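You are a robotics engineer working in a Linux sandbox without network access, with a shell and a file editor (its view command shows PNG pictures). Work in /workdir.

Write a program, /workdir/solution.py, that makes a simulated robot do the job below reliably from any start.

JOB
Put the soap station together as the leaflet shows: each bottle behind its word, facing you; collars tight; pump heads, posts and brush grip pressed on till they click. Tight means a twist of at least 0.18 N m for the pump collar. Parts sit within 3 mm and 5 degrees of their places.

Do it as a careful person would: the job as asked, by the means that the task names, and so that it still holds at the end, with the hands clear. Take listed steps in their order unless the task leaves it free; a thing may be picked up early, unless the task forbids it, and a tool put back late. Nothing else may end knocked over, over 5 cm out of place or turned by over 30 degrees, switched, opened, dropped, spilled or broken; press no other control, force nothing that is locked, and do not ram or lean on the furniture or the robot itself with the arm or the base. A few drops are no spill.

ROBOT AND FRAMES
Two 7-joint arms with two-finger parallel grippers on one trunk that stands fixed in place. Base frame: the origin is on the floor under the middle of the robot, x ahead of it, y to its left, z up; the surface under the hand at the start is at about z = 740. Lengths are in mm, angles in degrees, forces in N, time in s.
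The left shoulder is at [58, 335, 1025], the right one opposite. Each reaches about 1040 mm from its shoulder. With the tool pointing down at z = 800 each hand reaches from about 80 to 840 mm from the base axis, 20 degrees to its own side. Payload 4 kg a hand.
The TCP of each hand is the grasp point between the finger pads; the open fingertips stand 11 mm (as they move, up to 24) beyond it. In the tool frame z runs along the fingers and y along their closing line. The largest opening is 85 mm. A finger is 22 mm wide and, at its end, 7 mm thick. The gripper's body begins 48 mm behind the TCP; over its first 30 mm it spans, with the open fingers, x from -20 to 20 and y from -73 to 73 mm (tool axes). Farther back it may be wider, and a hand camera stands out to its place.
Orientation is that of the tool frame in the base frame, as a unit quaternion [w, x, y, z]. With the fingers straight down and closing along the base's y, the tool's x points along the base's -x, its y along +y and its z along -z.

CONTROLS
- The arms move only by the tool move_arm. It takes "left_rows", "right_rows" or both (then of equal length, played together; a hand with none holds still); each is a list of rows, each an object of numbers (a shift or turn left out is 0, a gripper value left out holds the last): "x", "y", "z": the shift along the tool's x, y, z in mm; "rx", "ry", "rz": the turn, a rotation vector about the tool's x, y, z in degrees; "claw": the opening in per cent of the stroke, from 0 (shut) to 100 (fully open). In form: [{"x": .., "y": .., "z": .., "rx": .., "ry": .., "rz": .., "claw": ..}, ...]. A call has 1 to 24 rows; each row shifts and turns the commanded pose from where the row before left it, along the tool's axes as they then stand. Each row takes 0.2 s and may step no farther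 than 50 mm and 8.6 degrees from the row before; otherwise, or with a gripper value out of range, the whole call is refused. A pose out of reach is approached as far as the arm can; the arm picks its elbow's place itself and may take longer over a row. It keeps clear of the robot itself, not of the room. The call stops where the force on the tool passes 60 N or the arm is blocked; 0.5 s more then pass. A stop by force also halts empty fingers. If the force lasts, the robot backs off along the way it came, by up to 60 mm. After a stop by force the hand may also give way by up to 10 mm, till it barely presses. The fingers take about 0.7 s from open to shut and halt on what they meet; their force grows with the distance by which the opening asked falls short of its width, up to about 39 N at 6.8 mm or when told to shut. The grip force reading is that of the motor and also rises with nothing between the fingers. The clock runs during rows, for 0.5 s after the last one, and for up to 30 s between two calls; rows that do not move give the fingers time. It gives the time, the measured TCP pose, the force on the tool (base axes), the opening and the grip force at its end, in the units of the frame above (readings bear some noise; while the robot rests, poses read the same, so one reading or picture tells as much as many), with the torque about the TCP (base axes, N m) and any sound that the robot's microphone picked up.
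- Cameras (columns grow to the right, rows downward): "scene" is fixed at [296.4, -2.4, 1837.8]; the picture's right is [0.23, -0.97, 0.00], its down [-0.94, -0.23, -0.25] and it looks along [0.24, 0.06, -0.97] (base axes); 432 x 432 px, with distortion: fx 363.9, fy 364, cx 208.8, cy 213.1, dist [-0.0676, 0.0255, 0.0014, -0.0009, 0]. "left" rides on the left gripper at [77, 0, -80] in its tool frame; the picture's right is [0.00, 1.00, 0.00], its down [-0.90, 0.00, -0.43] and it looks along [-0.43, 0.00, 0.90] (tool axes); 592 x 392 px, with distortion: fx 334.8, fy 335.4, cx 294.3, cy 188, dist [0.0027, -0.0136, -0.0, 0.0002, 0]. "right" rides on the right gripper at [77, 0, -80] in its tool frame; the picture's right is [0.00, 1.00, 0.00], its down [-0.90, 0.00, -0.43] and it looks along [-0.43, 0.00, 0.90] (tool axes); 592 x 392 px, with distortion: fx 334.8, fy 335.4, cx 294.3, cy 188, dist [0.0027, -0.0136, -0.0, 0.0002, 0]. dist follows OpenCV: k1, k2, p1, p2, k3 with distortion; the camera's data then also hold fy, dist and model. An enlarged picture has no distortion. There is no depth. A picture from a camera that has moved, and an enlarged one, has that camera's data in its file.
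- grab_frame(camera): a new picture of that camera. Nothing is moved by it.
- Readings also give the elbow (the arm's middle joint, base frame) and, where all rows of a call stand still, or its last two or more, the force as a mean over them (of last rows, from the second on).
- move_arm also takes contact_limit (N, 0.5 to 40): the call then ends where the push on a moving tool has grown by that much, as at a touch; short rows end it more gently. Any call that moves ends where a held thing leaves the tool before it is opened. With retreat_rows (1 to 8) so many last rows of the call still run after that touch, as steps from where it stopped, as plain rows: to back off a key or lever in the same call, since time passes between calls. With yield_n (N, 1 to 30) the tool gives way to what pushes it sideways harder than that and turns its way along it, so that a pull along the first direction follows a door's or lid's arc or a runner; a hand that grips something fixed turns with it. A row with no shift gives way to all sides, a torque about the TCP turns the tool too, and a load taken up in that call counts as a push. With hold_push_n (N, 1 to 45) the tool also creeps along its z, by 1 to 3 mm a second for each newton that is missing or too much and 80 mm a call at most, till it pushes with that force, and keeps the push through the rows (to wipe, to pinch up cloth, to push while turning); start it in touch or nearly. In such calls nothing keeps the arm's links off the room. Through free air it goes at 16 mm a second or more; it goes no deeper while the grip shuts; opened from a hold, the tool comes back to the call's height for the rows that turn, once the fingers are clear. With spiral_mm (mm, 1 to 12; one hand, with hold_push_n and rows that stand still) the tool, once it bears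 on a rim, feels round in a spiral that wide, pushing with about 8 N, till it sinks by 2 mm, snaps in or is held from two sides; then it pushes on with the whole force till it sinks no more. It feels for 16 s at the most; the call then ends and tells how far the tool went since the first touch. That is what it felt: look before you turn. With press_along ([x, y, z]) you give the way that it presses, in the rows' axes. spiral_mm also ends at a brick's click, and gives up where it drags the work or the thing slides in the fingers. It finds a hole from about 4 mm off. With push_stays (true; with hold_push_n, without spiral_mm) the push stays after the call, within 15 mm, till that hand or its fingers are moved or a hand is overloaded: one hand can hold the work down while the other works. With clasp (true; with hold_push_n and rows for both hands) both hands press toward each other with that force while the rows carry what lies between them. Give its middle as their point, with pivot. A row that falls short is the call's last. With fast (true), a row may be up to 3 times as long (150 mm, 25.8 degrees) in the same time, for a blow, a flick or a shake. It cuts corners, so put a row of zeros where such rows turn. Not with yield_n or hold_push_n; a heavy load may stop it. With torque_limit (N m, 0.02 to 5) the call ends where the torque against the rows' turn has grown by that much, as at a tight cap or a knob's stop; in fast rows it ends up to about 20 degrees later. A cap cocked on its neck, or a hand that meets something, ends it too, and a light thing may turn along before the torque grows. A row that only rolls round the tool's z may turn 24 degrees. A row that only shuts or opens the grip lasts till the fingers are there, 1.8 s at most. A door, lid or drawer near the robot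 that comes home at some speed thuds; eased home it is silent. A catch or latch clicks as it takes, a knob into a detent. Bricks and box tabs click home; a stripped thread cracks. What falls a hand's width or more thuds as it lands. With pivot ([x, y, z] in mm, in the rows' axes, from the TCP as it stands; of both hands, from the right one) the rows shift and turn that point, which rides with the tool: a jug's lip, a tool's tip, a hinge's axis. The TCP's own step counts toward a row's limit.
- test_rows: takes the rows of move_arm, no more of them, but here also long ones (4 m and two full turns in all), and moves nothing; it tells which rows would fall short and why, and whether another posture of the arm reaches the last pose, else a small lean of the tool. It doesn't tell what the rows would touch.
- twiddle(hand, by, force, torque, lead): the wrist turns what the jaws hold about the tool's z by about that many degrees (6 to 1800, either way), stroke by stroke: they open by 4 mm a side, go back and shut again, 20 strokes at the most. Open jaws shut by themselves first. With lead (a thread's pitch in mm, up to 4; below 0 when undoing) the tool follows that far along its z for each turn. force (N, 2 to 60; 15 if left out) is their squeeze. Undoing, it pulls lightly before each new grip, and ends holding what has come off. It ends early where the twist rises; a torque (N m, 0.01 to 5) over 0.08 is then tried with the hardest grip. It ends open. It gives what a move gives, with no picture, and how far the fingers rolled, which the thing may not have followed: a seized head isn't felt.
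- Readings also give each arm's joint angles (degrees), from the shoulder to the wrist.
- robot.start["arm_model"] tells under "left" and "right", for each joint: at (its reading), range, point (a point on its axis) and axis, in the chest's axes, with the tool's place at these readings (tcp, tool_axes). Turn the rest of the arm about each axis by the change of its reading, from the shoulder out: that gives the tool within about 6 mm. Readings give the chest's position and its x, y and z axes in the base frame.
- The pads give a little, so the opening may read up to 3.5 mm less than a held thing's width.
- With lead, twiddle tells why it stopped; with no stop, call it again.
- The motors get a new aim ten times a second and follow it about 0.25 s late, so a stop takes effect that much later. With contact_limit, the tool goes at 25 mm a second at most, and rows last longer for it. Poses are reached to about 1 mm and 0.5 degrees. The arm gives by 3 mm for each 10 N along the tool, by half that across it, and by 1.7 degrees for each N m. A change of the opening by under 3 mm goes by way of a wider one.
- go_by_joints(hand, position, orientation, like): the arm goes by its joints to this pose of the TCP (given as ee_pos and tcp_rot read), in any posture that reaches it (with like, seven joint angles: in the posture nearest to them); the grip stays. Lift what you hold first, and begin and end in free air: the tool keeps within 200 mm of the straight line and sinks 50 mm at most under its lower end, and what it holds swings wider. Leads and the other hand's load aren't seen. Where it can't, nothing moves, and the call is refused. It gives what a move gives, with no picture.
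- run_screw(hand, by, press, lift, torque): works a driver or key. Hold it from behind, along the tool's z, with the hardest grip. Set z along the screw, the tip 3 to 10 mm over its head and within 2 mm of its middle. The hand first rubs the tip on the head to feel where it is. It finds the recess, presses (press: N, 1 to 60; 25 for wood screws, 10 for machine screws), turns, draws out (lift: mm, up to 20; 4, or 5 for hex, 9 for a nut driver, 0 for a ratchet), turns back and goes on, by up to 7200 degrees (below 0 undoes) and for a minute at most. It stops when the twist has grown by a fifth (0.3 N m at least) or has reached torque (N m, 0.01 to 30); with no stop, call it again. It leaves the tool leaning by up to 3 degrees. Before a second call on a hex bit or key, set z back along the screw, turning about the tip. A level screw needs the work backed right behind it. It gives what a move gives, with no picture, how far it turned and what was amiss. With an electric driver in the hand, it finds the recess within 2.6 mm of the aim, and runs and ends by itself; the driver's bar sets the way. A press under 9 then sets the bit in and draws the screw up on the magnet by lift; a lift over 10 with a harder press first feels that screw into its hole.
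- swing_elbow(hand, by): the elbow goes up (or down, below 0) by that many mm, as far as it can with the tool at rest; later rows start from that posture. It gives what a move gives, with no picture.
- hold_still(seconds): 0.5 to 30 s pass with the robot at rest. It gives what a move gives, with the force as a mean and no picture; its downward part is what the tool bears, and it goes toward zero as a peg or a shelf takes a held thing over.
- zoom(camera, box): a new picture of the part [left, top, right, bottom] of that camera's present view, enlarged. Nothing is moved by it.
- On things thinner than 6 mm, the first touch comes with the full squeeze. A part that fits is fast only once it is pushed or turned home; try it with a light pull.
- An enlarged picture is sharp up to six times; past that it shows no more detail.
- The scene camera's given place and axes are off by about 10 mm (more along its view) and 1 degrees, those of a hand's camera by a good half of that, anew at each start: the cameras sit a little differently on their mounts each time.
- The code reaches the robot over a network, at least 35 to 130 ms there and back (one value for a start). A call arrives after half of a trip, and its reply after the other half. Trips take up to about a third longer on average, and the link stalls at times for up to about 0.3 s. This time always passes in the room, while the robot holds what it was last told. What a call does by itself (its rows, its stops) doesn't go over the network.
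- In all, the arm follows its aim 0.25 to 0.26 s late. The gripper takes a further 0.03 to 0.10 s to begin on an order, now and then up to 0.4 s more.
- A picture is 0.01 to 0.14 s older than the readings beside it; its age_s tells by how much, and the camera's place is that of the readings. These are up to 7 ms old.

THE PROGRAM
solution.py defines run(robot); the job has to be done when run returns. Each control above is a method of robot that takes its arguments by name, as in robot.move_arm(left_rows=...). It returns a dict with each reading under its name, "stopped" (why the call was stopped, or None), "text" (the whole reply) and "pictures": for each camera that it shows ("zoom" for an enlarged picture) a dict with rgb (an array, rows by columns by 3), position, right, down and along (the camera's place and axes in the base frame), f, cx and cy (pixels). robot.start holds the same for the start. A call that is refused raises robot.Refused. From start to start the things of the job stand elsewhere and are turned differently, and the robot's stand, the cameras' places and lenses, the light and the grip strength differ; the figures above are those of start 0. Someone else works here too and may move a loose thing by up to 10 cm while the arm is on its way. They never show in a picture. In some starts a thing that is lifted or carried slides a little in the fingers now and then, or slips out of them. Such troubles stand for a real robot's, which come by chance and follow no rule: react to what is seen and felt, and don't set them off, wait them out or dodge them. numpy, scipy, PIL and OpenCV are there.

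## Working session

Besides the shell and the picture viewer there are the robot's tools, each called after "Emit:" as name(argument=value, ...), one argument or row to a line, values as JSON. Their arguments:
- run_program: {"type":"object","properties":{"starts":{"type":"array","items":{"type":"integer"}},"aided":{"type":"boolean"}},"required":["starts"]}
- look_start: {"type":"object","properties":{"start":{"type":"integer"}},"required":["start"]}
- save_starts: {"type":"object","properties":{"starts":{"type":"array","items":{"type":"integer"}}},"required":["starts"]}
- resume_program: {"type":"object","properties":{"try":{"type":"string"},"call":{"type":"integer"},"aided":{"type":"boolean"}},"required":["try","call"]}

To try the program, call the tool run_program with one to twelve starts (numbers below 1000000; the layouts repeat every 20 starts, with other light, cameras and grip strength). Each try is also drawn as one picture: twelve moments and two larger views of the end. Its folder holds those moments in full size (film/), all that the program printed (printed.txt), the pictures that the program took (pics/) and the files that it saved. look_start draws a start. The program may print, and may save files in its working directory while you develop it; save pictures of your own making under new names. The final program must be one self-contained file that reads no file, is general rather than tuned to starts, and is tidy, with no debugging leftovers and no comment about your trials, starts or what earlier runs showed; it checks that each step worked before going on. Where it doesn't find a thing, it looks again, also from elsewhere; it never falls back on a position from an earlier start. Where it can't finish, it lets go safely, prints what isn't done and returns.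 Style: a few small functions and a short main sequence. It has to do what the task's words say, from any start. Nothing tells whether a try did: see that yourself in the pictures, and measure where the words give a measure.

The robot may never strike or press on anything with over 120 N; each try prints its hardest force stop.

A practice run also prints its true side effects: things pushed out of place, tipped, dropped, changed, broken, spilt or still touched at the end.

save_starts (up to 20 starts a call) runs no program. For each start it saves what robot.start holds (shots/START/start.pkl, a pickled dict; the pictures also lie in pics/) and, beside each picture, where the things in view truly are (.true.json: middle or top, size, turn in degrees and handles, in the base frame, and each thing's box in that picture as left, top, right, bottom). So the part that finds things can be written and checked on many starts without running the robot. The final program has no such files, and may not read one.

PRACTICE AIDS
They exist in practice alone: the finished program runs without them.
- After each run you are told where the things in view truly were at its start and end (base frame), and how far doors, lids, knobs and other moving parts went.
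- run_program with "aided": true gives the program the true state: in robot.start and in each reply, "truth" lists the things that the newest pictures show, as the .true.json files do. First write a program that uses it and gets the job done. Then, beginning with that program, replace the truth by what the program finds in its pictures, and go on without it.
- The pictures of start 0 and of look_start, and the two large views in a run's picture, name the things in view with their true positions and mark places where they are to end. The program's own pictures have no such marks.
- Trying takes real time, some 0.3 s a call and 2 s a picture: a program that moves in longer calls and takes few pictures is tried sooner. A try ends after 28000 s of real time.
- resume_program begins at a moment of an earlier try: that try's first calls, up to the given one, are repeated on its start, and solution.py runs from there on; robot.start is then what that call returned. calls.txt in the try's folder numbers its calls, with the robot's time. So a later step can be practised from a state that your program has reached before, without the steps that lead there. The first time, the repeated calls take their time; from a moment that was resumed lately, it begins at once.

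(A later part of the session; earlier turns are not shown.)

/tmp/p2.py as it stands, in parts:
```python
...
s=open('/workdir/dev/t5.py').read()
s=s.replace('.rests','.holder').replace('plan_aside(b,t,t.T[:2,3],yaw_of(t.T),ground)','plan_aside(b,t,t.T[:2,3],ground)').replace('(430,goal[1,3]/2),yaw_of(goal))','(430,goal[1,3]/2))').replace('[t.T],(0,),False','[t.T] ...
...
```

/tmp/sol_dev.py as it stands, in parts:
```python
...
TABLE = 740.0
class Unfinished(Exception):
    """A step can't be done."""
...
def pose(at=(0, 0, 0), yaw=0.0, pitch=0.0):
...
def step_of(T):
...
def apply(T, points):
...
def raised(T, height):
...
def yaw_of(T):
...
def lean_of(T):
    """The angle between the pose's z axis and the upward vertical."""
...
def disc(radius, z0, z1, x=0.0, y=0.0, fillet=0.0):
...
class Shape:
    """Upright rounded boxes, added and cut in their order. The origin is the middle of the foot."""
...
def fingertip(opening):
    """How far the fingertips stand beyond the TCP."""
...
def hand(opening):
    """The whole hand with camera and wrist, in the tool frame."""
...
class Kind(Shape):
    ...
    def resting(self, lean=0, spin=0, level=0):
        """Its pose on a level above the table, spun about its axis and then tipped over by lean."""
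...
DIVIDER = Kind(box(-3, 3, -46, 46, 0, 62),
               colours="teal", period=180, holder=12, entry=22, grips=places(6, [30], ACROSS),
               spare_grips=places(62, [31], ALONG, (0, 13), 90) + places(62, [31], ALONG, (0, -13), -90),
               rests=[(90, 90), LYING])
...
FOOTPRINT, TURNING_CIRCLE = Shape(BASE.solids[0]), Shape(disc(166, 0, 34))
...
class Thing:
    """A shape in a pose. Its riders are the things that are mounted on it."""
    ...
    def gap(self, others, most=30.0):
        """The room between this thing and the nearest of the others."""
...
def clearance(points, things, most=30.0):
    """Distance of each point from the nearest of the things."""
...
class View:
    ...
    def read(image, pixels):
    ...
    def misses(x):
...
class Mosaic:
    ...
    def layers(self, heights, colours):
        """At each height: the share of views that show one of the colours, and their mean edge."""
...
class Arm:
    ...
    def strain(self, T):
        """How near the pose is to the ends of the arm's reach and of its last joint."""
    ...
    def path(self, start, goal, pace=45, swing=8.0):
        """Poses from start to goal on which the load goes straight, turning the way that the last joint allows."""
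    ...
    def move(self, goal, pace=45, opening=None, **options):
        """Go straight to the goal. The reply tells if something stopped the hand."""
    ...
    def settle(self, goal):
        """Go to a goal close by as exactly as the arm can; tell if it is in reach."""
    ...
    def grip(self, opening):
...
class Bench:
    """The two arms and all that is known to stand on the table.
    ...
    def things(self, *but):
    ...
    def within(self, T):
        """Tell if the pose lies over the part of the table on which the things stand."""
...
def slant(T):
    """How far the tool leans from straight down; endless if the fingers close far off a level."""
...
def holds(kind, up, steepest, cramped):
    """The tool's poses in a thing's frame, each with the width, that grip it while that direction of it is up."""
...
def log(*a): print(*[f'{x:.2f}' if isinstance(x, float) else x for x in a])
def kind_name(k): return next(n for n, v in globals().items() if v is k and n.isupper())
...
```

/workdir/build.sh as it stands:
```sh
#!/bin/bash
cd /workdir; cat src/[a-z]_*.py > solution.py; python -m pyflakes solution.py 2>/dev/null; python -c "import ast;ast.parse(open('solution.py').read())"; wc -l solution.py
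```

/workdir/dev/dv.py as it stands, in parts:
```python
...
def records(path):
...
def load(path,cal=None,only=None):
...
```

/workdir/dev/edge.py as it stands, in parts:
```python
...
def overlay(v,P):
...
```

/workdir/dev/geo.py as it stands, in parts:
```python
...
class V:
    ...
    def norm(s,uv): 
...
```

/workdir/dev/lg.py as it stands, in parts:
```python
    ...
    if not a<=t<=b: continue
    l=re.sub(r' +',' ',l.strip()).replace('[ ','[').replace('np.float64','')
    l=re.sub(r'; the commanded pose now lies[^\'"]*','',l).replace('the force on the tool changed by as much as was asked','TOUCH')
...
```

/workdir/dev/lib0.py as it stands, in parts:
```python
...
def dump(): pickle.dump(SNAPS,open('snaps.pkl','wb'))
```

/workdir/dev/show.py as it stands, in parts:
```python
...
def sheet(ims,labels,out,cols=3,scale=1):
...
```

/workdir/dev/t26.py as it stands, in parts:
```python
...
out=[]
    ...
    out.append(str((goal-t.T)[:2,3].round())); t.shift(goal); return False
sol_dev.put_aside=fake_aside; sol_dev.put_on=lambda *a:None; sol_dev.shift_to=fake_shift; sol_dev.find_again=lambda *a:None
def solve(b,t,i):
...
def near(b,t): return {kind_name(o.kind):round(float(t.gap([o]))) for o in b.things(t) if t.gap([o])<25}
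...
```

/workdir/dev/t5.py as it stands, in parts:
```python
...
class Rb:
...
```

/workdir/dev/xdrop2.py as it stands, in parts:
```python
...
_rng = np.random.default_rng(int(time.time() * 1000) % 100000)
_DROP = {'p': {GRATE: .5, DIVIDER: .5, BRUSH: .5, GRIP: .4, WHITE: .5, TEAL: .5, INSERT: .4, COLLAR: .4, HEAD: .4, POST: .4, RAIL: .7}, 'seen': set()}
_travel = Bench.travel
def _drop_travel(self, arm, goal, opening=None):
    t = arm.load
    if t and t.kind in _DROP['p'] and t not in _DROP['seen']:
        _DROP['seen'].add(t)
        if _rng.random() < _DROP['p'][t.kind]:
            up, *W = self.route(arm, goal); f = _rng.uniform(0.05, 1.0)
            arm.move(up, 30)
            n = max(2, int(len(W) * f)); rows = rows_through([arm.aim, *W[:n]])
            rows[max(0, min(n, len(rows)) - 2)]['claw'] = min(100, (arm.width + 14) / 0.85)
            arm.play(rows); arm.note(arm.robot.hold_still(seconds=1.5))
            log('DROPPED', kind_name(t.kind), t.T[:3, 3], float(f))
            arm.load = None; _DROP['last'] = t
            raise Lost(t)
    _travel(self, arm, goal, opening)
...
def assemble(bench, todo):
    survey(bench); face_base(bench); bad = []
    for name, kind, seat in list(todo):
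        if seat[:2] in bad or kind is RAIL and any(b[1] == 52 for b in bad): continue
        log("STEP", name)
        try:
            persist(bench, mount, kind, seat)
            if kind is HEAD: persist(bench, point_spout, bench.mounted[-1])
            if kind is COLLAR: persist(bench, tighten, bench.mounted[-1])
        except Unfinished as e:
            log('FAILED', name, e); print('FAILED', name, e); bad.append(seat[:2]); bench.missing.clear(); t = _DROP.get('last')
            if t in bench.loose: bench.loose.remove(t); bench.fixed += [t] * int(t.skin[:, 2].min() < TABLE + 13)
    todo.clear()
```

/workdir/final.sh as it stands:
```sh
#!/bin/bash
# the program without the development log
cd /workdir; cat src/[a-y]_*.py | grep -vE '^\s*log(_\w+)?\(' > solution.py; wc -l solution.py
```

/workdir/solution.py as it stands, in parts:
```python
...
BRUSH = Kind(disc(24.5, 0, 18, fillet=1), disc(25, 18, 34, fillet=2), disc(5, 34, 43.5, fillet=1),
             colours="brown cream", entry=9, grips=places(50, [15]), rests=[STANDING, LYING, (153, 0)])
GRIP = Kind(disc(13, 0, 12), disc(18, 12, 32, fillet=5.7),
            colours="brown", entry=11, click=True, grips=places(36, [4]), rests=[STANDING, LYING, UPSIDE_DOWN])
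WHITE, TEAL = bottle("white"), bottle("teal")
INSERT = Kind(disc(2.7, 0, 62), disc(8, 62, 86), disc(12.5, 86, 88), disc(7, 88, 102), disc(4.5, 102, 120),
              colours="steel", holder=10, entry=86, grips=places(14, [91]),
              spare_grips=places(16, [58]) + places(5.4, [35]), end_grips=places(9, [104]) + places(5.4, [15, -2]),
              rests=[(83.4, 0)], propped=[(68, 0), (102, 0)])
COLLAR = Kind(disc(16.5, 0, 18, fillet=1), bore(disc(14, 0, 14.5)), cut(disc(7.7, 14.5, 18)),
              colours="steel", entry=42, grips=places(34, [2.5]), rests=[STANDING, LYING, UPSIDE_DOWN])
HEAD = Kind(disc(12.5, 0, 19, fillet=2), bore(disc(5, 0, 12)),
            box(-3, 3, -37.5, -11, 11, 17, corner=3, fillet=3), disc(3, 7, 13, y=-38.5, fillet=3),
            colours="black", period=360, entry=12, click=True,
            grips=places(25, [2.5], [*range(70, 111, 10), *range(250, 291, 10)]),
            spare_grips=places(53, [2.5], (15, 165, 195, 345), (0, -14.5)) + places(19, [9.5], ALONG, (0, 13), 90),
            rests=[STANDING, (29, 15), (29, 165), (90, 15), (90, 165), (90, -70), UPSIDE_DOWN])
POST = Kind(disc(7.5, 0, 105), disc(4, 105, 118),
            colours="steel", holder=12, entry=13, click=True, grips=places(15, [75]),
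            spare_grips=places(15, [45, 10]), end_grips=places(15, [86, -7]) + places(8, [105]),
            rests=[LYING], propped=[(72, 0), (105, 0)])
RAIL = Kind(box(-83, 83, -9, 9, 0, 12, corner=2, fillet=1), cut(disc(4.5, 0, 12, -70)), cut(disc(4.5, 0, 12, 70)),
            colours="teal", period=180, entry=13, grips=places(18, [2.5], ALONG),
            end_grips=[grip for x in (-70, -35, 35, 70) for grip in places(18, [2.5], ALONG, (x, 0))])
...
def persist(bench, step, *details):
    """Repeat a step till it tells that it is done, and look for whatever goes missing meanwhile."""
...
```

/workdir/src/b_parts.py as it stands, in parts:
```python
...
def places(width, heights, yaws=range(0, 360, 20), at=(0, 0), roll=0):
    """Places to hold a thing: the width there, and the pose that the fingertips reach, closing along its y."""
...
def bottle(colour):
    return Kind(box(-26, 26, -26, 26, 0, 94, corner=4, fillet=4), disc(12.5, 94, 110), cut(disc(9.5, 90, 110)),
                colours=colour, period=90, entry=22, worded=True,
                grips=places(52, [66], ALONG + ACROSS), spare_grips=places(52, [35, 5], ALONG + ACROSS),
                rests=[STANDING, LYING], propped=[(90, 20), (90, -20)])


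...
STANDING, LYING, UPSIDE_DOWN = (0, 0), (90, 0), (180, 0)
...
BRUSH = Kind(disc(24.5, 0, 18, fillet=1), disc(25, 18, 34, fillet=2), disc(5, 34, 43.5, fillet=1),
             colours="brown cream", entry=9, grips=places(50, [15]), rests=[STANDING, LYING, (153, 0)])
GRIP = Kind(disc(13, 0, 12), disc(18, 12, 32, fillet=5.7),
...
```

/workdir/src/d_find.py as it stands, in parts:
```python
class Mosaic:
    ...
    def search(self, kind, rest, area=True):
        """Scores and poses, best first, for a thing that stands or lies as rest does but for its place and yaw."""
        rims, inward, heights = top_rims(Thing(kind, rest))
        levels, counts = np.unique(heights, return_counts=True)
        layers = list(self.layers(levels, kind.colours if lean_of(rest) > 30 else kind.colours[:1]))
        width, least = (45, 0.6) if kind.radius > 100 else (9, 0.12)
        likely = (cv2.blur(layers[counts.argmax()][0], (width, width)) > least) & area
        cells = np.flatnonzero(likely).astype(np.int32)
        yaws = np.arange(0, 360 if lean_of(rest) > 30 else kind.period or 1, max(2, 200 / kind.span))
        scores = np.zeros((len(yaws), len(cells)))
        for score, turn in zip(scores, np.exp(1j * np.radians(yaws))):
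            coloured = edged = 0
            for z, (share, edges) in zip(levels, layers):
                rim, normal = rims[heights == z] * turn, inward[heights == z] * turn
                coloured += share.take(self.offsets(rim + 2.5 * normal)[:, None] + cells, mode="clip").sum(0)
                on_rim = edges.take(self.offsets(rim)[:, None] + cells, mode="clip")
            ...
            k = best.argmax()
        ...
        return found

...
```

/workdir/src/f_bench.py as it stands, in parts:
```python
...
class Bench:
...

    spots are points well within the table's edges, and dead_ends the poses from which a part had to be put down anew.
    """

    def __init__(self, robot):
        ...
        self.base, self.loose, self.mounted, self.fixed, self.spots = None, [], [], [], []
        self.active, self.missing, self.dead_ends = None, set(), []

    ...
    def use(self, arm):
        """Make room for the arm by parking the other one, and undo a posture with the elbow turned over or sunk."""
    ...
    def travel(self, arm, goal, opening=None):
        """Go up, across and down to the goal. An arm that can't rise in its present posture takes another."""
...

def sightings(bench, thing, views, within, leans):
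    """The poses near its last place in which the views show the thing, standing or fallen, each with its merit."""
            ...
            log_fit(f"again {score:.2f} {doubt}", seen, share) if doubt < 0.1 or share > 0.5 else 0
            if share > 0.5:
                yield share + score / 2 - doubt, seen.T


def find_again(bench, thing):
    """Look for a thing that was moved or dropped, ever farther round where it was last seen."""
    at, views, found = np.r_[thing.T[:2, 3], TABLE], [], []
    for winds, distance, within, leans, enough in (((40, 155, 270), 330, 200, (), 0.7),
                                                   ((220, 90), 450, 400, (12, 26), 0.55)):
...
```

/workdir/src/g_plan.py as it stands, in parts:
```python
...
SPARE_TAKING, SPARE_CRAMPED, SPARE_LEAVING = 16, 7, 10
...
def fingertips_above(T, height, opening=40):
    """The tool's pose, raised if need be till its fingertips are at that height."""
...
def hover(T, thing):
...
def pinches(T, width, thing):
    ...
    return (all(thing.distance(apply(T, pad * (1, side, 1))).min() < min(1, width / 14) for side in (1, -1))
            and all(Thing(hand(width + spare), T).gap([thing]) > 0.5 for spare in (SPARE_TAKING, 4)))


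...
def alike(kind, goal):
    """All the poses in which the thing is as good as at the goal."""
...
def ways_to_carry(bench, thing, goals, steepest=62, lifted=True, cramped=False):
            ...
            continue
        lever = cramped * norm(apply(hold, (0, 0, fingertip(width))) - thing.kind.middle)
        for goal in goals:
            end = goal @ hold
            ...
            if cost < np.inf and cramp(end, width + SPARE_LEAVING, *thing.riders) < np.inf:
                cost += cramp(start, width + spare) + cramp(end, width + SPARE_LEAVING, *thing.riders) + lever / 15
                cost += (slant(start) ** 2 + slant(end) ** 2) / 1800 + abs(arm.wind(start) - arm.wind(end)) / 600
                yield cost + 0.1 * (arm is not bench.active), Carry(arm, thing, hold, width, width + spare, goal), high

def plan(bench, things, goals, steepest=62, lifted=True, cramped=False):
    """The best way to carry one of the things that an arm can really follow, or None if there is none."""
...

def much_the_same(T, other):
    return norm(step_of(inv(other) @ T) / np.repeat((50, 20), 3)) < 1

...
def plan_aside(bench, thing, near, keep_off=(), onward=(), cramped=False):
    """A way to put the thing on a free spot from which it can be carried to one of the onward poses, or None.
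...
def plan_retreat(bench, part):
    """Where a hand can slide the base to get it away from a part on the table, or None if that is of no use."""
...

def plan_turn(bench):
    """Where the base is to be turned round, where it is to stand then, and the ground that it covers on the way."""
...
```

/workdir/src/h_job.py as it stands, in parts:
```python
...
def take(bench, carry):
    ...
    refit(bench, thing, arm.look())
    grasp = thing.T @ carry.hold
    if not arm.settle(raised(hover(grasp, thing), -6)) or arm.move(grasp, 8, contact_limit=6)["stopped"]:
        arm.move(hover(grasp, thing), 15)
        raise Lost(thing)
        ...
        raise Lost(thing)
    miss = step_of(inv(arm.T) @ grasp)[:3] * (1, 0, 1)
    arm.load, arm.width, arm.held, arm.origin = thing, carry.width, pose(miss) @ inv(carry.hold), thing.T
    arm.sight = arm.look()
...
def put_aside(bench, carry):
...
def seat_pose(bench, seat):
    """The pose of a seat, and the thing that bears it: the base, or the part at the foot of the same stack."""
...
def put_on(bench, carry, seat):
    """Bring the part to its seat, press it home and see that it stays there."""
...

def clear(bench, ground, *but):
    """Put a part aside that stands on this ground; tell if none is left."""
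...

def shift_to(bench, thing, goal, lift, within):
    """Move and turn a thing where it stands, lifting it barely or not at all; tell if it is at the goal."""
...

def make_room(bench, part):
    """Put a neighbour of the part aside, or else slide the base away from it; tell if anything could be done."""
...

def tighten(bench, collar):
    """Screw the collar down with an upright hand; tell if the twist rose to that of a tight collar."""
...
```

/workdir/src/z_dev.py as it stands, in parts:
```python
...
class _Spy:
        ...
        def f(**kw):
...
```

```bash
cd /workdir && cat > dev/t28.py <<'E'
# states at which a drop-test run gave up
import sys; sys.path.insert(0,'/workdir/dev')
from t26 import *
def state(run,t,kind):
    """bench as it was after the last search for that kind before time t"""
    R=records(f'/workdir/runs/{run}/snaps.pk')
    i=max(i for i,r in enumerate(R) if 'state' in r and r['t']<=t and any(s[2] and s[0]==kind for s in r['state'])); r=R[i]
    b=Bench(Rb()); b.spots=r['spots']
    for name,T,me,mounted,fixed in r['state']:
        th=Thing(getattr(sol_dev,name),T)
        if me: part=th
        if name=='BASE': b.base=th; b.mounted=th.riders
        else: (b.mounted if mounted else b.fixed if fixed else b.loose).append(th)
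    F=[]
    for q in R[i+1:]:
        if 'state' in q or 'fit' in q and not q['fit'].startswith('again'): break
        if 'fit' in q and q['share']>.5: w=q['fit'].split(); F.append((q['share']+float(w[1])/2-float(w[2]),q['T']))
    m,part.T=max(F,key=lambda f:f[0])
    return b,part,r['n'],m
CASES=[('039_start645',440,'WHITE',4),('039_start646',1000,'INSERT',7),('039_start647',215,'DIVIDER',1),('039_start650',215,'DIVIDER',1),('039_start651',245,'BRUSH',2),('039_start650',1400,'POST',13)]
if __name__=='__main__':
    ims=[];names=[]
    for run,t,kind,i in CASES:
        b,p,n,m=state(run,t,kind); V,_=load(f'/workdir/runs/{run}/snaps.pk','run',range(n,n+3))
        print(run,kind,round(m,2),apply(p.T,p.kind.middle).round(),round(lean_of(p.T)),p.T[2,:3].round(2),near(b,p))
        for v in V[n:n+3]: ims.append(overlay(v,[p],1.3,b.things(p),crop=240)); names.append(run[-3:])
    sheet(ims,names,'/tmp/m.png',6)
E
python dev/t28.py; awk '$1>=966 && $1<=1052' runs/039_start646/log.txt | grep -E "PLAN|LOST|FAILED|DROPP|refit" | cut -c1-150;  awk '$1>=1240' runs/039_start650/log.txt | grep -E "STEP|PLAN|LOST|FAILED|DROPP|refit" | cut -c1-150
```

```text
039_start645 WHITE 1.29 [429. -50. 766.] 90 [-1.  0.  0.] {}
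039_start646 INSERT 1.01 [763.  79. 750.] 83 [-0.99  0.    0.11] {'LEAFLET': 17}
039_start647 DIVIDER 1.07 [ 631. -311.  743.] 90 [-1.  0.  0.] {'POST': 7, 'BOARD': -6}
039_start650 DIVIDER 1.07 [ 548. -222.  776.] 112 [-0.93  0.01 -0.37] {'POST': -2, 'BOARD': -4}
039_start651 BRUSH 0.79 [456.  88. 780.] 154 [-0.43  0.05 -0.9 ] {'BASE': 0, 'GRATE': 0, 'DIVIDER': 7}
039_start650 POST 0.76 [480. -73. 776.] 90 [-1.   -0.01  0.  ] {'BASE': -6, 'GRATE': 16, 'WHITE': 11, 'TEAL': 10}
 966 DROPPED INSERT [687.5  53.7 812. ] 0.74
 966 LOST INSERT
 997 PLAN HEAD right 1.33 tilts 15 15 winds 130.28 124.87 to [ 558.7 -174.3  768.2] 0.00
1003 FIT refit HEAD 0.13 [740.7 -25.7 749.5] yaw -176.6 tilt 0.0 | off [-8.3 18.3  0.5] true yaw 153.00 tilt 0
1003 LOST HEAD
1018 PLAN HEAD right 0.67 tilts 15 15 winds 159.02 154.95 to [ 556.7 -173.1  768.2] 0.00
1027 FIT refit HEAD 0.79 [749.2 -42.6 749.5] yaw 152.8 tilt 0.0 | off [0.2 1.4 0.5] true yaw 153.00 tilt 0
1035 DROPPED HEAD [ 733.2 -104.3  782.3] 0.30
1035 LOST HEAD
1050 FAILED HANDS insert I find no way to take a part and put it down anew
1050 PLAN COLLAR right 0.30 tilts 0 0 winds 198.40 194.31 to [610.7 -63.6 879.2] 0.00
1242 FIT refit HEAD 0.90 [399.3  74.6 749.5] yaw 110.7 tilt 0.0 | off [1.3 1.6 0.5] true yaw 110.00 tilt 0
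1256 FIT refit WHITE 0.87 [522.1 -38.9 807. ] yaw -85.5 tilt 0.0 | off [0.1 1.1 0. ] true yaw -86.00 tilt 0
1267 STEP left post
1267 PLAN POST right 0.60 tilts 15 15 winds 141.50 169.90 to [571.3 151.5 875.1] 0.00
1274 FIT refit POST 0.81 [ 544.  -310.3  811. ] yaw 1.1 tilt 0.0 | off [-0.   0.7  0. ] true yaw 85.00 tilt 0
1287 DROPPED POST [ 466.  -171.8  773.1] 0.27
1287 LOST POST
1301 PLAN POST right 0.53 tilts 15 15 winds 169.43 169.90 to [571.3 151.5 875.1] 0.00
1312 FIT refit POST 0.49 [ 546.9 -256.8  811. ] yaw -0.5 tilt 0.0 | off [-2.1  7.2  0. ] true yaw 85.00 tilt 6
1320 LOST POST
1343 PLAN POST left 2.94 tilts 32 60 winds 191.86 75.01 to [562.1 138.6 871.9] 0.00
1352 FIT refit POST 0.74 [ 435.5 -155.2  749.4] yaw 139.2 tilt 91.6 | off [ 0.5 -1.2  1.4] true yaw 49.00 tilt 90
1364 FIT refit BASE nan [530.9  14.1 764. ] yaw -86.4 tilt 0.0 | off [-0.1  1.1  0. ] true yaw -87.00 tilt 0
1383 STEP right post
1383 FAILED right post I find no way to take a part and put it down anew
```

View /tmp/m.png

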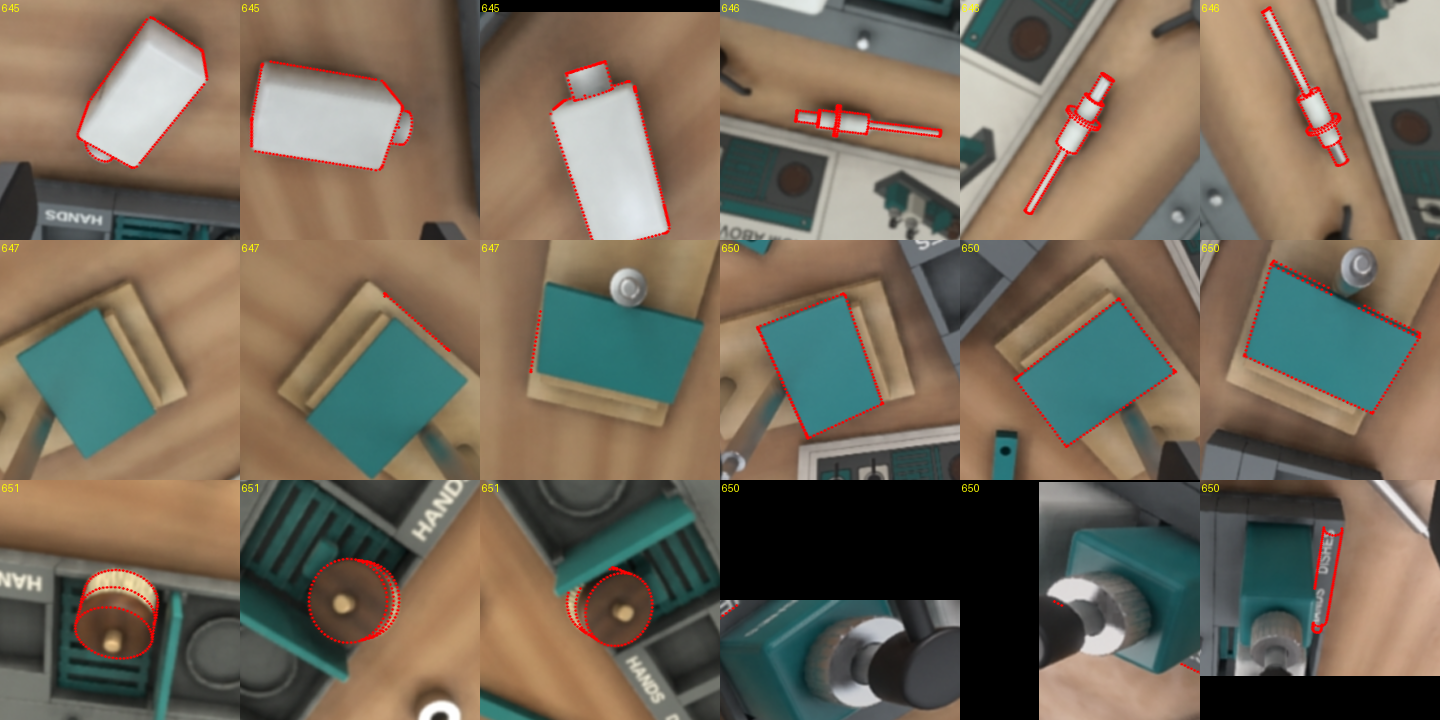

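```bash
cd /workdir && python - <<'E'
p='src/f_bench.py'; s=open(p).read()
s=s.replace('''            if share > 0.5:
                yield share + score / 2 - doubt, seen.T
''','''            if share > 0.5 and (thing is bench.base or not sunk(bench, seen)):
                yield share + score / 2 - doubt, seen.T
''')
s=s.replace('''def sightings(''','''def sunk(bench, part):
    """Tell if a part would lie in the table, the base or a holder, where none can be."""
    skin, solid = part.skin, [bench.base, *bench.fixed * (not (part.upright and part.kind.holder))]
    return np.mean(np.minimum(clearance(skin, solid), skin[:, 2] - TABLE) < -2.5) > 0.2


def sightings(''')
open(p,'w').write(s)
E
cat > dev/t29.py <<'E'
# statistics of the searches in logged runs: merit, share and error of the chosen pose
import glob,re,sys,numpy as np
rows=[]
for f in sorted(glob.glob('/workdir/runs/03[25679]*/log.txt')+glob.glob('/workdir/runs/04*/log.txt')):
    cur=[]
    for l in list(open(f))+['']:
        if 'FIT again' in l and '| off' in l:
            w=l.split(); off=np.array(l.split('| off [')[1].split(']')[0].split(),float)
            tilt=float(l.split(' tilt ')[1].split()[0]); tt=float(w[-1])
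            if float(w[6])>.5: cur.append((float(w[6])+float(w[3])/2-float(w[4]),float(w[6]),float(w[3]),float(w[4]),w[5],np.linalg.norm(off),tilt,tt,f.split('/')[3],w[0]))
        elif 'FIT again' not in l and cur: rows.append(max(cur)); cur=[]
print(len(rows))
for r in sorted(rows):
    bad=r[5]>4 or abs(r[6]-r[7])>8 and r[4]!='DIVIDER'
    if bad or r[0]<.95: print('BAD' if bad else '   ',*[f'{x:.2f}' if isinstance(x,float) else x for x in r])
E
python dev/t29.py
```

```text
202
    0.71 0.63 0.40 0.12 GRIP 1.29 69.50 69.00 039_start646 579
    0.72 0.59 0.27 0.00 COLLAR 1.91 90.00 90.00 036_start597 682
BAD 0.76 0.55 0.42 0.00 GRIP 1.79 90.00 69.00 039_start642 329
BAD 0.77 0.78 0.09 0.06 POST 96.51 89.90 90.00 039_start650 1334
BAD 0.78 0.69 0.31 0.06 BRUSH 10.47 154.30 27.00 039_start651 250
    0.82 0.78 0.32 0.12 GRATE 1.43 13.30 13.00 039_start647 137
    0.83 0.69 0.40 0.06 POST 1.59 91.60 90.00 039_start650 1301
    0.84 0.56 0.56 0.00 COLLAR 1.00 0.00 0.00 039_start651 722
    0.85 0.73 0.36 0.06 POST 2.65 84.80 83.00 032_start404 904
    0.85 0.69 0.33 0.00 COLLAR 1.90 180.00 180.00 036_start592 876
    0.86 0.62 0.60 0.06 GRIP 1.57 88.40 90.00 039_start646 647
    0.86 0.73 0.38 0.06 POST 3.14 90.80 90.00 035_start572 1013
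    0.86 0.59 0.55 0.00 COLLAR 0.86 0.00 0.00 039_start651 745
    0.89 0.59 0.60 0.00 BASE 1.34 0.00 0.00 037_start607 1199
    0.89 0.59 0.60 0.00 BASE 1.36 0.00 0.00 037_start607 1048
    0.89 0.59 0.60 0.00 BASE 1.50 0.00 0.00 037_start607 1273
BAD 0.89 0.65 0.60 0.06 POST 5.51 89.80 90.00 035_start572 1052
    0.90 0.60 0.60 0.00 BASE 1.08 0.00 0.00 037_start607 1123
    0.90 0.60 0.60 0.00 BASE 1.34 0.00 0.00 037_start607 1312
    0.90 0.73 0.34 0.00 COLLAR 1.34 180.00 180.00 035_start561 752
    0.91 0.61 0.60 0.00 BASE 1.53 0.00 0.00 037_start607 1161
    0.91 0.62 0.58 0.00 TEAL 0.54 0.00 0.00 039_start642 514
    0.92 0.62 0.60 0.00 BASE 1.28 0.00 0.00 037_start607 1011
    0.92 0.62 0.60 0.00 BASE 1.35 0.00 0.00 037_start607 1086
    0.92 0.62 0.60 0.00 BASE 1.39 0.00 0.00 037_start607 975
    0.92 0.62 0.60 0.00 BASE 1.41 0.00 0.00 037_start607 1237
    0.92 0.62 0.60 0.00 BASE 1.53 0.00 0.00 037_start607 938
    0.92 0.78 0.40 0.06 COLLAR 1.63 90.60 90.00 036_start592 743
    0.92 0.81 0.34 0.06 TEAL 0.85 101.10 101.00 039_start651 366
    0.93 0.59 0.68 0.00 TEAL 0.82 0.00 0.00 039_start647 409
    0.93 0.77 0.44 0.06 POST 2.34 91.30 90.00 035_start572 976
    0.93 0.66 0.54 0.00 COLLAR 1.14 0.00 0.00 037_start608 568
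    0.93 0.71 0.45 0.00 BRUSH 1.48 153.00 153.00 039_start646 376
    0.93 0.71 0.45 0.00 GRATE 1.66 0.00 0.00 039_start642 153
    0.94 0.67 0.53 0.00 COLLAR 0.70 0.00 0.00 035_start572 740
    0.94 0.72 0.44 0.00 GRATE 1.10 0.00 0.00 039_start645 149
    0.94 0.72 0.44 0.00 INSERT 0.84 83.40 83.00 035_start568 502
    0.94 0.75 0.38 0.00 HEAD 1.14 90.00 89.00 039_start647 1089
BAD 1.07 0.95 0.24 0.00 DIVIDER 34.54 90.00 70.00 039_start647 219
```

```bash
cd /workdir && sed -i 's/330, 200, (), 0.7),/330, 200, (), 0.85),/' src/f_bench.py && cat > dev/t30.py <<'E'
# redo the search at the states where a run gave up
import sys; sys.path.insert(0,'/workdir/dev')
from t28 import *
sol_dev.log_fit=lambda *a:None
res={}
for run,t,kind,i in CASES[2:]+[('039_start642',330,'GRIP',3)]:
    b,p,n,m=state(run,t,kind); V,_=load(f'/workdir/runs/{run}/snaps.pk','run',range(n,n+3)); p.T=raised(p.T,60)
    for leans in ((),(12,26)):
        F=sorted(sightings(b,p,V[n:n+3],200,leans),key=lambda f:-f[0])
        print(run,kind,leans,[(round(float(m),2),apply(T,p.kind.middle).round().tolist(),round(lean_of(T))) for m,T in F[:4]])
    if F: res[run,kind]=F[0][1]
pickle.dump(res,open('/tmp/res30.pk','wb'))
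E
python dev/t30.py
```

```text
039_start647 DIVIDER () [(0.86, [624.0, -317.0, 779.0], 98)]
039_start647 DIVIDER (12, 26) [(0.97, [624.0, -318.0, 775.0], 111), (0.97, [624.0, -318.0, 775.0], 111), (0.97, [624.0, -318.0, 775.0], 111), (0.97, [624.0, -318.0, 775.0], 111)]
039_start650 DIVIDER () [(1.07, [548.0, -222.0, 776.0], 112)]
039_start650 DIVIDER (12, 26) [(1.07, [548.0, -222.0, 776.0], 112), (1.02, [548.0, -222.0, 776.0], 112), (1.02, [548.0, -222.0, 776.0], 112), (1.02, [548.0, -222.0, 776.0], 112)]
039_start651 BRUSH () [(0.78, [456.0, 88.0, 780.0], 154)]
039_start651 BRUSH (12, 26) [(0.78, [456.0, 88.0, 780.0], 154), (0.73, [456.0, 88.0, 780.0], 154), (0.73, [456.0, 88.0, 780.0], 155), (0.71, [456.0, 88.0, 780.0], 154)]
039_start650 POST () [(0.64, [571.0, 2.0, 799.0], 72), (0.62, [585.0, 6.0, 793.0], 105), (0.58, [571.0, 4.0, 799.0], 72)]
039_start650 POST (12, 26) [(0.95, [548.0, -262.0, 812.0], 5), (0.76, [485.0, -66.0, 833.0], 65), (0.74, [482.0, -74.0, 829.0], 102), (0.73, [483.0, -74.0, 830.0], 101)]
039_start642 GRIP () [(0.82, [312.0, -394.0, 757.0], 75), (0.72, [313.0, -393.0, 758.0], 90)]
039_start642 GRIP (12, 26) [(0.86, [313.0, -394.0, 757.0], 69), (0.82, [312.0, -394.0, 757.0], 75), (0.81, [312.0, -394.0, 757.0], 71), (0.8, [312.0, -394.0, 757.0], 74)]
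```

```bash
cd /workdir && python - <<'E'
import glob
for p in glob.glob('src/*.py'):
    s=open(p).read()
    a="        layers = list(self.layers(levels, kind.colours if lean_of(rest) > 30 else kind.colours[:1]))\n"
    if a in s:
        s=s.replace(a,"        lean = lean_of(rest)\n        colours = kind.colours[:1] if lean < 30 else kind.colours[-1:] if lean > 150 else kind.colours\n        layers = list(self.layers(levels, colours))\n")
        s=s.replace("360 if lean_of(rest) > 30 else kind.period or 1","360 if lean > 1 else kind.period or 1")
        open(p,'w').write(s)
E
cat > /tmp/a.py <<'E'
import sys; sys.path.insert(0,'/workdir/dev')
from t28 import *
sol_dev.log_fit=lambda tag,t,s: print('   ',tag,round(float(s),2),apply(t.T,t.kind.middle).round(),round(lean_of(t.T))) if tag.endswith(' 0') else 0
for run,t,kind,i in [CASES[4],('039_start646',365,'BRUSH',2)]:
    b,p,n,m=state(run,t,kind); V,_=load(f'/workdir/runs/{run}/snaps.pk','run',range(n,n+3)); p.T=raised(p.T,60)
    F=sorted(sightings(b,p,V[n:n+3],200,(12,26)),key=lambda f:-f[0])
    print(run,kind,[(round(float(m),2),apply(T,p.kind.middle).round().tolist(),round(lean_of(T))) for m,T in F[:4]])
    if i==2 and t==245: pickle.dump(F[0][1],open('/tmp/brush.pk','wb'))
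E
python /tmp/a.py
```

```text
    again 0.60 0 0.21 [455.  88. 840.] 154
    again 0.27 0 0.34 [464.  89. 777.] 90
    again 0.24 0 0.3 [461.  90. 774.] 0
    again 0.21 0 0.33 [468.  88. 799.] 90
    again 0.21 0 0.46 [463.  89. 796.] 0
    again 0.20 0 0.31 [462.  88. 765.] 90
    again 0.17 0 0.35 [452.  88. 762.] 0
    again 0.16 0 0.29 [472.  86. 762.] 0
    again 0.15 0 0.29 [445.  87. 799.] 90
039_start651 BRUSH [(0.68, [461.0, 88.0, 789.0], 24), (0.68, [460.0, 88.0, 789.0], 27), (0.68, [460.0, 88.0, 789.0], 25), (0.67, [460.0, 88.0, 789.0], 25)]
    again 0.60 0 0.21 [512. -11. 822.] 153
    again 0.32 0 0.71 [512. -12. 762.] 153
    again 0.26 0 0.33 [505. -18. 765.] 90
    again 0.25 0 0.22 [504. -14. 777.] 90
    again 0.21 0 0.41 [506. -15. 774.] 153
    again 0.18 0 0.3 [527. -10. 777.] 90
    again 0.17 0 0.35 [527. -13. 765.] 90
    again 0.14 0 0.13 [ 337. -137.  762.] 0
    again 0.14 0 0.25 [330. 149. 799.] 90
039_start646 BRUSH [(0.87, [512.0, -11.0, 763.0], 153), (0.86, [512.0, -12.0, 762.0], 153), (0.82, [512.0, -12.0, 763.0], 153), (0.81, [512.0, -12.0, 763.0], 152)]
```

```bash
cd /workdir && cat > dev/t31.py <<'E'
# planner at the states where a run gave up
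import sys; sys.path.insert(0,'/workdir/dev')
from t28 import *
res=pickle.load(open('/tmp/res30.pk','rb')); res['039_start651','BRUSH']=pickle.load(open('/tmp/brush.pk','rb'))
def case(n):
    run,t,kind,i=CASES[n]; b,p,_,m=state(run,t,kind); p.T=res.get((run,kind),p.T); return b,p,i
if __name__=='__main__':
  for n in map(int,sys.argv[1:]):
    b,p,i=case(n); up=tuple(p.T[2,:3].round(3)); rows=[]
    for hold,w in holds(p.kind,up,62,True):
        T=p.T@hold; g={kind_name(o.kind):round(float(Thing(hand(w+7),T).gap([o])),1) for o in b.things(p)}
        rows.append((min(g.values()),apply(hold,(0,0,fingertip(w)-6)).round().tolist(),w,slant(T),round(T[2,1],2),[round(a.strain(T),1) for a in b.arms],[round(norm(apply(T,(0,0,-310))-a.shoulder)) for a in b.arms],{k:v for k,v in g.items() if v<6}))
    print(CASES[n],near(b,p),len(rows))
    for r in sorted(rows,key=lambda r:-r[0])[:8]: print('    ',*r[1:])
    print(solve(b,p,i),*out)
E
python dev/t31.py 1 2 4 5 | sed 's/np.float64//g'
```

```text
('039_start646', 1000, 'INSERT', 7) {'LEAFLET': 17} 141
     [-0.0, 0.0, 117.0] 9 21 0.34 [inf, (0.6)] [662, 708] {}
     [-0.0, 0.0, 117.0] 9 21 -0.34 [(0.1), (1.3)] [662, 708] {}
     [-0.0, 0.0, 104.0] 14 21 0.34 [inf, (0.7)] [655, 714] {}
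     [-0.0, 0.0, 104.0] 14 21 -0.34 [(0.1), (1.4)] [655, 714] {}
     [-0.0, 0.0, 122.0] 9 29 0.34 [inf, inf] [628, 750] {}
     [-0.0, 0.0, 122.0] 9 29 -0.34 [(0.0), inf] [628, 750] {}
     [-0.0, 0.0, 118.0] 9 21 0.34 [inf, (0.2)] [713, 676] {}
     [-0.0, 0.0, 118.0] 9 21 -0.34 [(0.7), (0.9)] [713, 676] {}
True HEr15,15>0/1.4 INl21,21>83/4.1 INr38,45>0/3.0
('039_start647', 215, 'DIVIDER', 1) {'POST': -3, 'BOARD': -5} 0
False FAIL
('039_start651', 245, 'BRUSH', 2) {'BASE': 0, 'GRATE': -1, 'DIVIDER': 7} 98
     [-0.0, 0.0, 29.0] 50 55 0.22 [(0.0), (1.2)] [484, 323] {'GRATE': 5.2, 'DIVIDER': -2.3}
     [-0.0, 0.0, 29.0] 50 55 -0.22 [(0.1), (0.2)] [484, 323] {'GRATE': 5.2, 'DIVIDER': -2.3}
     [-0.0, 0.0, 28.0] 50 27 0.22 [(0.0), (1.0)] [506, 447] {'GRATE': 5.1, 'DIVIDER': -2.4}
     [-0.0, -0.0, 28.0] 50 27 -0.22 [(0.1), (0.0)] [506, 447] {'GRATE': 5.1, 'DIVIDER': -2.4}
     [0.0, 0.0, 26.0] 50 49 -0.3 [inf, (0.6)] [718, 707] {'DIVIDER': -2.4}
     [0.0, -0.0, 29.0] 50 41 0.22 [(0.0), (1.0)] [491, 374] {'GRATE': 5.9, 'DIVIDER': -2.5}
     [-0.0, 0.0, 29.0] 50 41 -0.22 [(0.1), (0.0)] [491, 374] {'GRATE': 5.9, 'DIVIDER': -2.5}
     [-0.0, 0.0, 26.0] 50 49 0.3 [(0.8), (0.8)] [718, 707] {'BASE': -2.6, 'DIVIDER': -2.4}
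False FAIL
('039_start650', 1400, 'POST', 13) {'DIVIDER': 1, 'BOARD': -2} 502
     [0.0, 0.0, 89.0] 15 61 0.09 [(0.2), inf] [635, 214] {}
     [0.0, 0.0, 88.0] 15 46 0.09 [(0.3), inf] [662, 262] {}
     [0.0, 0.0, 86.0] 15 32 0.09 [(0.7), (1.1)] [702, 335] {}
     [0.0, 0.0, 84.0] 15 17 0.09 [inf, (1.0)] [750, 418] {}
     [0.0, 0.0, 81.0] 15 5 0.09 [inf, (1.0)] [803, 501] {}
     [0.0, 0.0, 84.0] 15 15 0.09 [inf, (1.0)] [858, 581] {}
     [0.0, 0.0, 86.0] 15 29 0.09 [inf, (1.1)] [910, 654] {}
     [-0.0, 0.0, 88.0] 15 48 0.08 [inf, inf] [739, 265] {}
True POr15,15>0/0.4
```

```bash
cd /workdir && python - <<'E'
def sub(p,a,b):
    s=open(p).read(); assert s.count(a)==1,(p,a,s.count(a)); open(p,'w').write(s.replace(a,b))
G,H,F='src/g_plan.py','src/h_job.py','src/f_bench.py'
sub(G,'def plan_turn(bench):','''def leeway(thing, ahead, others, spare):
    """How far the thing can go in that direction without coming nearer to another than it is, or than spare."""
    least = [thing.gap([other], spare) - 1 for other in others]
    for far in range(4, 85, 4):
        moved = Thing(thing.kind, pose(far * ahead) @ thing.T)
        if any(moved.gap([other], spare) < gap for other, gap in zip(others, least)):
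            break
    return far - 4


def ways_to_push(bench, part):
    """The ways to push a part toward free ground with shut fingers: cost, arm, and the tool's first and last pose."""
    others, middle = bench.things(part), apply(part.T, part.kind.middle)
    for way in yaw_of(part.T) + np.arange(0, 360, 15):
        ahead = pose(yaw=way)[:3, 0]
        room = leeway(part, ahead, others, 0)
        for rise, turn, tilt in itertools.product((-4, 2, 8) * (room > 4), (0, 90, 180, 270), (0, -25, 25)):
            T = fingertips_above(pose(middle - (0, 0, 30), way + turn, 180 + tilt), max(middle[2] + rise, TABLE + 2), 0)
            behind = (Thing(hand(0), pose(-back * ahead) @ T) for back in range(0, 120, 3))
            pusher = next(each for each in behind if each.gap([part]) > 2)
            if Thing(hand(0), T).gap([part]) < -1 and pusher.gap(others) > 2:
                far = min(room, leeway(pusher, ahead, others, 3) - 3)
                gain = (clearance(part.skin + far * ahead, others, 50) - clearance(part.skin, others, 50)).mean()
                ends = pusher.T, pose((far + 3) * ahead) @ pusher.T
                for arm in bench.arms * (far > 4):
                    yield sum(map(arm.strain, ends)) + rise / 4 + abs(tilt) / 25 - gain - far / 20, arm, *ends


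def plan_turn(bench):''')
sub(G,'''                yield cost + 0.1 * (arm is not bench.active), Carry''','''                yield cost + 0.1 * (arm is not bench.active), Carry''')
sub(G,'''        lever = cramped * norm(apply(hold, (0, 0, fingertip(width))) - thing.kind.middle)
''','''        doubt = cramped * norm(apply(hold, (0, 0, fingertip(width))) - thing.kind.middle) / 15
        doubt += 3 * sum(much_the_same(start, miss, (15, 12)) for miss in bench.misses)
''')
sub(G,' + lever / 15\n',' + doubt\n')
sub(G,'''def much_the_same(T, other):
    return norm(step_of(inv(other) @ T) / np.repeat((50, 20), 3)) < 1''','''def much_the_same(T, other, within=(50, 20)):
    return norm(step_of(inv(other) @ T) / np.repeat(within, 3)) < 1''')
sub(G,'''            and all(Thing(hand(width + spare), T).gap([thing]) > 0.5 for spare in (SPARE_TAKING, 4)))''','''            and all(Thing(hand(width + spare), T).gap([thing]) > 0.5 for spare in (SPARE_TAKING, 4))
            and (width < 40 or Thing(hand(width + 4), T @ pose((0, 0, 6))).gap([thing]) > 0.5))''')
sub(F,'''    spots are points well within the table's edges, and dead_ends the poses from which a part had to be put down anew.
''','''    spots are points well within the table's edges, dead_ends the poses from which a part had to be put down anew,
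    and misses the tool's poses in which it got no hold.
''')
sub(F,"self.active, self.missing, self.dead_ends = None, set(), []","self.active, self.missing, self.dead_ends, self.misses = None, set(), [], []")
sub(H,'''    grasp = thing.T @ carry.hold
''','''    grasp = thing.T @ carry.hold
    bench.misses.append(grasp)
''')
sub(H,'''    miss = step_of(inv(arm.T) @ grasp)[:3] * (1, 0, 1)
    arm.load, arm.width, arm.held, arm.origin = thing, carry.width, pose(miss) @ inv(carry.hold), thing.T''','''    bench.misses.pop()
    short = step_of(inv(arm.T) @ grasp)[:3] * (1, 0, 1)
    arm.load, arm.width, arm.held, arm.origin = thing, carry.width, pose(short) @ inv(carry.hold), thing.T''')
s=open(H).read()
old=s[s.index('def make_room('):s.index('def tighten(')]
new='''def push(bench, part):
    """Push a part that can't be gripped toward free ground, and look where it ends up."""
    cost, arm, start, end = min(ways_to_push(bench, part), key=lambda way: way[0], default=[np.inf] * 4)
    if cost == np.inf:
        raise Unfinished("I find no way to get at a part")
    log("PUSH", kind_name(part.kind), arm.side, float(cost), start[:3, 3], end[:3, 3], slant(start))
    bench.use(arm)
    bench.travel(arm, hover(start, part), opening=0)
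    if arm.settle(raised(hover(start, part), -6)) and not arm.move(start, 8, contact_limit=4)["stopped"]:
        arm.move(end, 4, contact_limit=4)
    arm.move(hover(arm.aim, part), 15)
    find_again(bench, part)


def get_at(bench, part, goals):
    """Make the first move that can be made to bring a part within reach of a good grip.

    That is: put it down anew, put a neighbour aside, slide the base away, take it by an end, or push it.
    """
    near = pose((430, goals[0][1, 3] / 2, TABLE))
    surroundings = [Thing(Shape(disc(part.kind.span + 40, 0, 99)), pose((*part.skin.mean(0)[:2], TABLE)))]
    neighbours = (plan_aside(bench, thing, thing.T, surroundings) for thing in standing_on(bench, surroundings, part))
    carry = plan_aside(bench, part, near, onward=goals) or next(filter(None, neighbours), None)
    retreat = None if carry else plan_retreat(bench, part)
    if retreat is not None:
        if clear(bench, [Thing(FOOTPRINT, retreat)], part):
            shift_to(bench, bench.base, retreat, 0, 4)
    elif carry := carry or plan_aside(bench, part, near, onward=goals, cramped=True):
        put_aside(bench, carry)
    else:
        push(bench, part)


def mount(bench, kind, seat):
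    """Put a part of this kind on its seat, or else make it easier to take; tell if it is on its seat."""
    parts = [thing for thing in bench.loose if thing.kind is kind]
    goals = alike(kind, seat_pose(bench, seat)[0])
    carry = plan(bench, [thing for thing in parts if thing.upright or kind.holder], goals)
    if not carry:
        get_at(bench, parts[0], goals)
        return False
    put_on(bench, carry, seat)
    bench.loose.remove(carry.thing)
    bench.mounted.append(carry.thing)
    return True


'''
s=s.replace(old,new)
old=s[s.index('def clear('):s.index('def shift_to(')]
new='''def standing_on(bench, ground, *but):
    return [thing for thing in bench.loose
            if thing not in but and not thing.kind.holder and clearance(thing.skin, ground).min() < 8]


def clear(bench, ground, *but):
    """Put a part aside that stands on this ground; tell if none is left."""
    things = standing_on(bench, ground, *but)
    if things:
        put_aside(bench, plan_aside(bench, things[0], things[0].T, keep_off=ground))
    return not things


'''
open(H,'w').write(s.replace(old,new))
s=open('dev/t26.py').read()
s=s.replace("sol_dev.put_aside=fake_aside;",'''def fake_push(b,t):
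    t0=time.time(); W=[w for w in ways_to_push(b,t) if w[0]<np.inf]
    if not W: raise Unfinished()
    c,arm,a,e=min(W,key=lambda w:w[0]); d=(e-a)[:3,3]; d*=1-3/norm(d); out.append(f'PUSH{arm.side[0]}{d[:2].round()}z{a[2,3]-24:.0f}t{slant(a)}/{c:.0f}({time.time()-t0:.0f}s)'); t.T=pose(d)@t.T
    if clearance(t.skin*(1,1,0)+(0,0,TABLE+5),b.things(t)).min()>-25 and t.kind is DIVIDER: t.T=pose((*apply(t.T,t.kind.middle)[:2]+d[:2]*.3,0),yaw_of(t.T))@t.kind.resting(90)
sol_dev.push=fake_push; sol_dev.put_aside=fake_aside;''')
open('dev/t26.py','w').write(s)
E
python dev/t31.py 0 2 3 4 | sed 's/np.float64//g' | grep -v "^     "; ls /tmp/bad*.pk
```

```text
('039_start645', 440, 'WHITE', 4) {} 38
True WHr45,45>0/2.6 WHr0,0>0/0.1
('039_start647', 215, 'DIVIDER', 1) {'POST': -3, 'BOARD': -5} 0
True PUSHr[ 76. -10.]z777t0/-23(7s) DIr15,15>90/0.4 DIl45,45>90/2.8 DIr45,45>0/2.8
('039_start650', 215, 'DIVIDER', 1) {'POST': -2, 'BOARD': -4} 0
True RAr15,15>0/0.4 PUSHr[-77.   7.]z778t0/-23(6s) DIl45,45>90/2.7 DIr45,45>0/2.8
('039_start651', 245, 'BRUSH', 2) {'BASE': 0, 'GRATE': -1, 'DIVIDER': 7} 98
True PUSHl[-2.  8.]z784t0/1(4s) BRl7,30>0/8.5
/tmp/bad1.pk
/tmp/bad2.pk
```

```bash
cd /workdir && python - <<'E'
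def sub(p,a,b):
    s=open(p).read(); assert s.count(a)==1,(p,a,s.count(a)); open(p,'w').write(s.replace(a,b))
G,B='src/g_plan.py','src/b_parts.py'
sub(B,'''colours="brown cream", entry=9, grips=places(50, [15]), rests=[STANDING, LYING, (153, 0)])''','''colours="brown cream", entry=9, grips=places(50, [15]), end_grips=places(10, [35.5]),
             rests=[STANDING, LYING, (153, 0)])''')
sub(B,'''                rests=[STANDING, LYING], propped=[(90, 20), (90, -20)])''','''                end_grips=places(25, [96]), rests=[STANDING, LYING], propped=[(90, 20), (90, -20)])''')
sub(G,'''                for arm in bench.arms * (far > 4):
                    yield sum(map(arm.strain, ends)) + rise / 4 + abs(tilt) / 25 - gain - far / 20, arm, *ends''','''                cost = rise / 4 + abs(tilt) / 25 + 3 * ahead[0] - gain - far / 20
                for arm in bench.arms * (far > 4 and bench.within(ends[1])):
                    yield cost + sum(map(arm.strain, ends)), arm, *ends''')
E
python dev/t31.py 2 3 4 | sed 's/np.float64//g' | grep -v "^     "; (timeout 500 python dev/t26.py run 0 2 > /tmp/r0.txt 2>&1 & timeout 500 python dev/t26.py run 1 2 > /tmp/r1.txt 2>&1; wait); cat /tmp/r0.txt /tmp/r1.txt | grep -E "PUSH|FAIL|LOOP|Error" | cut -c1-260; cat /tmp/r0.txt /tmp/r1.txt | wc -l
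```

```text
('039_start647', 215, 'DIVIDER', 1) {'POST': -3, 'BOARD': -5} 0
True PUSHr[-76.  10.]z777t0/-25(8s) DIl45,45>90/3.0 DIr45,45>0/2.8
('039_start650', 215, 'DIVIDER', 1) {'POST': -2, 'BOARD': -4} 0
True RAr15,15>0/0.4 PUSHr[-77.   7.]z778t0/-26(6s) DIl45,45>90/2.7 DIr45,45>0/2.8
('039_start651', 245, 'BRUSH', 2) {'BASE': 0, 'GRATE': -1, 'DIVIDER': 7} 196
True BRl24,0>0/1.6 BRl0,0>0/0.4
1 0 DISHES collar 90 [-284.  113.] {'HOLDER': 0} 36s FAIL
26
```

```bash
cd /workdir && sed -i 's/bench.arms \* (far > 4 and bench.within(ends\[1\]))/bench.arms * (far > 4)/' src/g_plan.py && (timeout 400 python dev/t26.py run 1 100 | cut -c1-250 & timeout 500 python dev/t5.py > /tmp/o2.txt; wait); diff <(cut -d' ' -f1,3- /tmp/o.txt) <(cut -d' ' -f1,3- /tmp/o2.txt) | cut -c1-220; wc -l /tmp/o.txt /tmp/o2.txt
```

```text
1 0 DISHES collar 90 [-284.  113.] {'HOLDER': 0} 77s PUSHl[-4. 77.]z752t0/-19(3s) PUSHl[-69.  35.]z752t0/-23(13s) COl15,15>90/0.5 COr45,45>0/2.5 COr0,0>0/0.2
  20 /tmp/o.txt
  20 /tmp/o2.txt
  40 total
```

```bash
cd /workdir && python - <<'E'
s=open('dev/xdrop2.py').read()
s=s.replace("GRATE: .5, DIVIDER: .5, BRUSH: .5, GRIP: .4, WHITE: .5, TEAL: .5, INSERT: .4, COLLAR: .4, HEAD: .4, POST: .4, RAIL: .7","GRATE: .6, DIVIDER: 1, BRUSH: .8, GRIP: .5, WHITE: .6, TEAL: .4, INSERT: .3, COLLAR: .25, HEAD: .25, POST: .3, RAIL: .7")
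s=s.replace("if t and t.kind in _DROP['p'] and","if t and t.kind is _DROP.get('now') and")
s=s.replace("f = _rng.uniform(0.05, 1.0)","f = _rng.uniform(0.05, 0.15) if t.kind.holder and _rng.random() < .6 else _rng.uniform(0.8, 1.0)")
s=s.replace('''        log("STEP", name)\n''','''        log("STEP", name); _DROP['now'] = kind\n''')
s=s.replace("            if kind is COLLAR: persist(bench, tighten, bench.mounted[-1])\n","")
open('dev/xdrop3.py','w').write(s)
E
./final.sh; python dev/lint.py; ./build.sh; cat dev/xdrop3.py >> solution.py
```

```text
1625 solution.py
1686 solution.py
```

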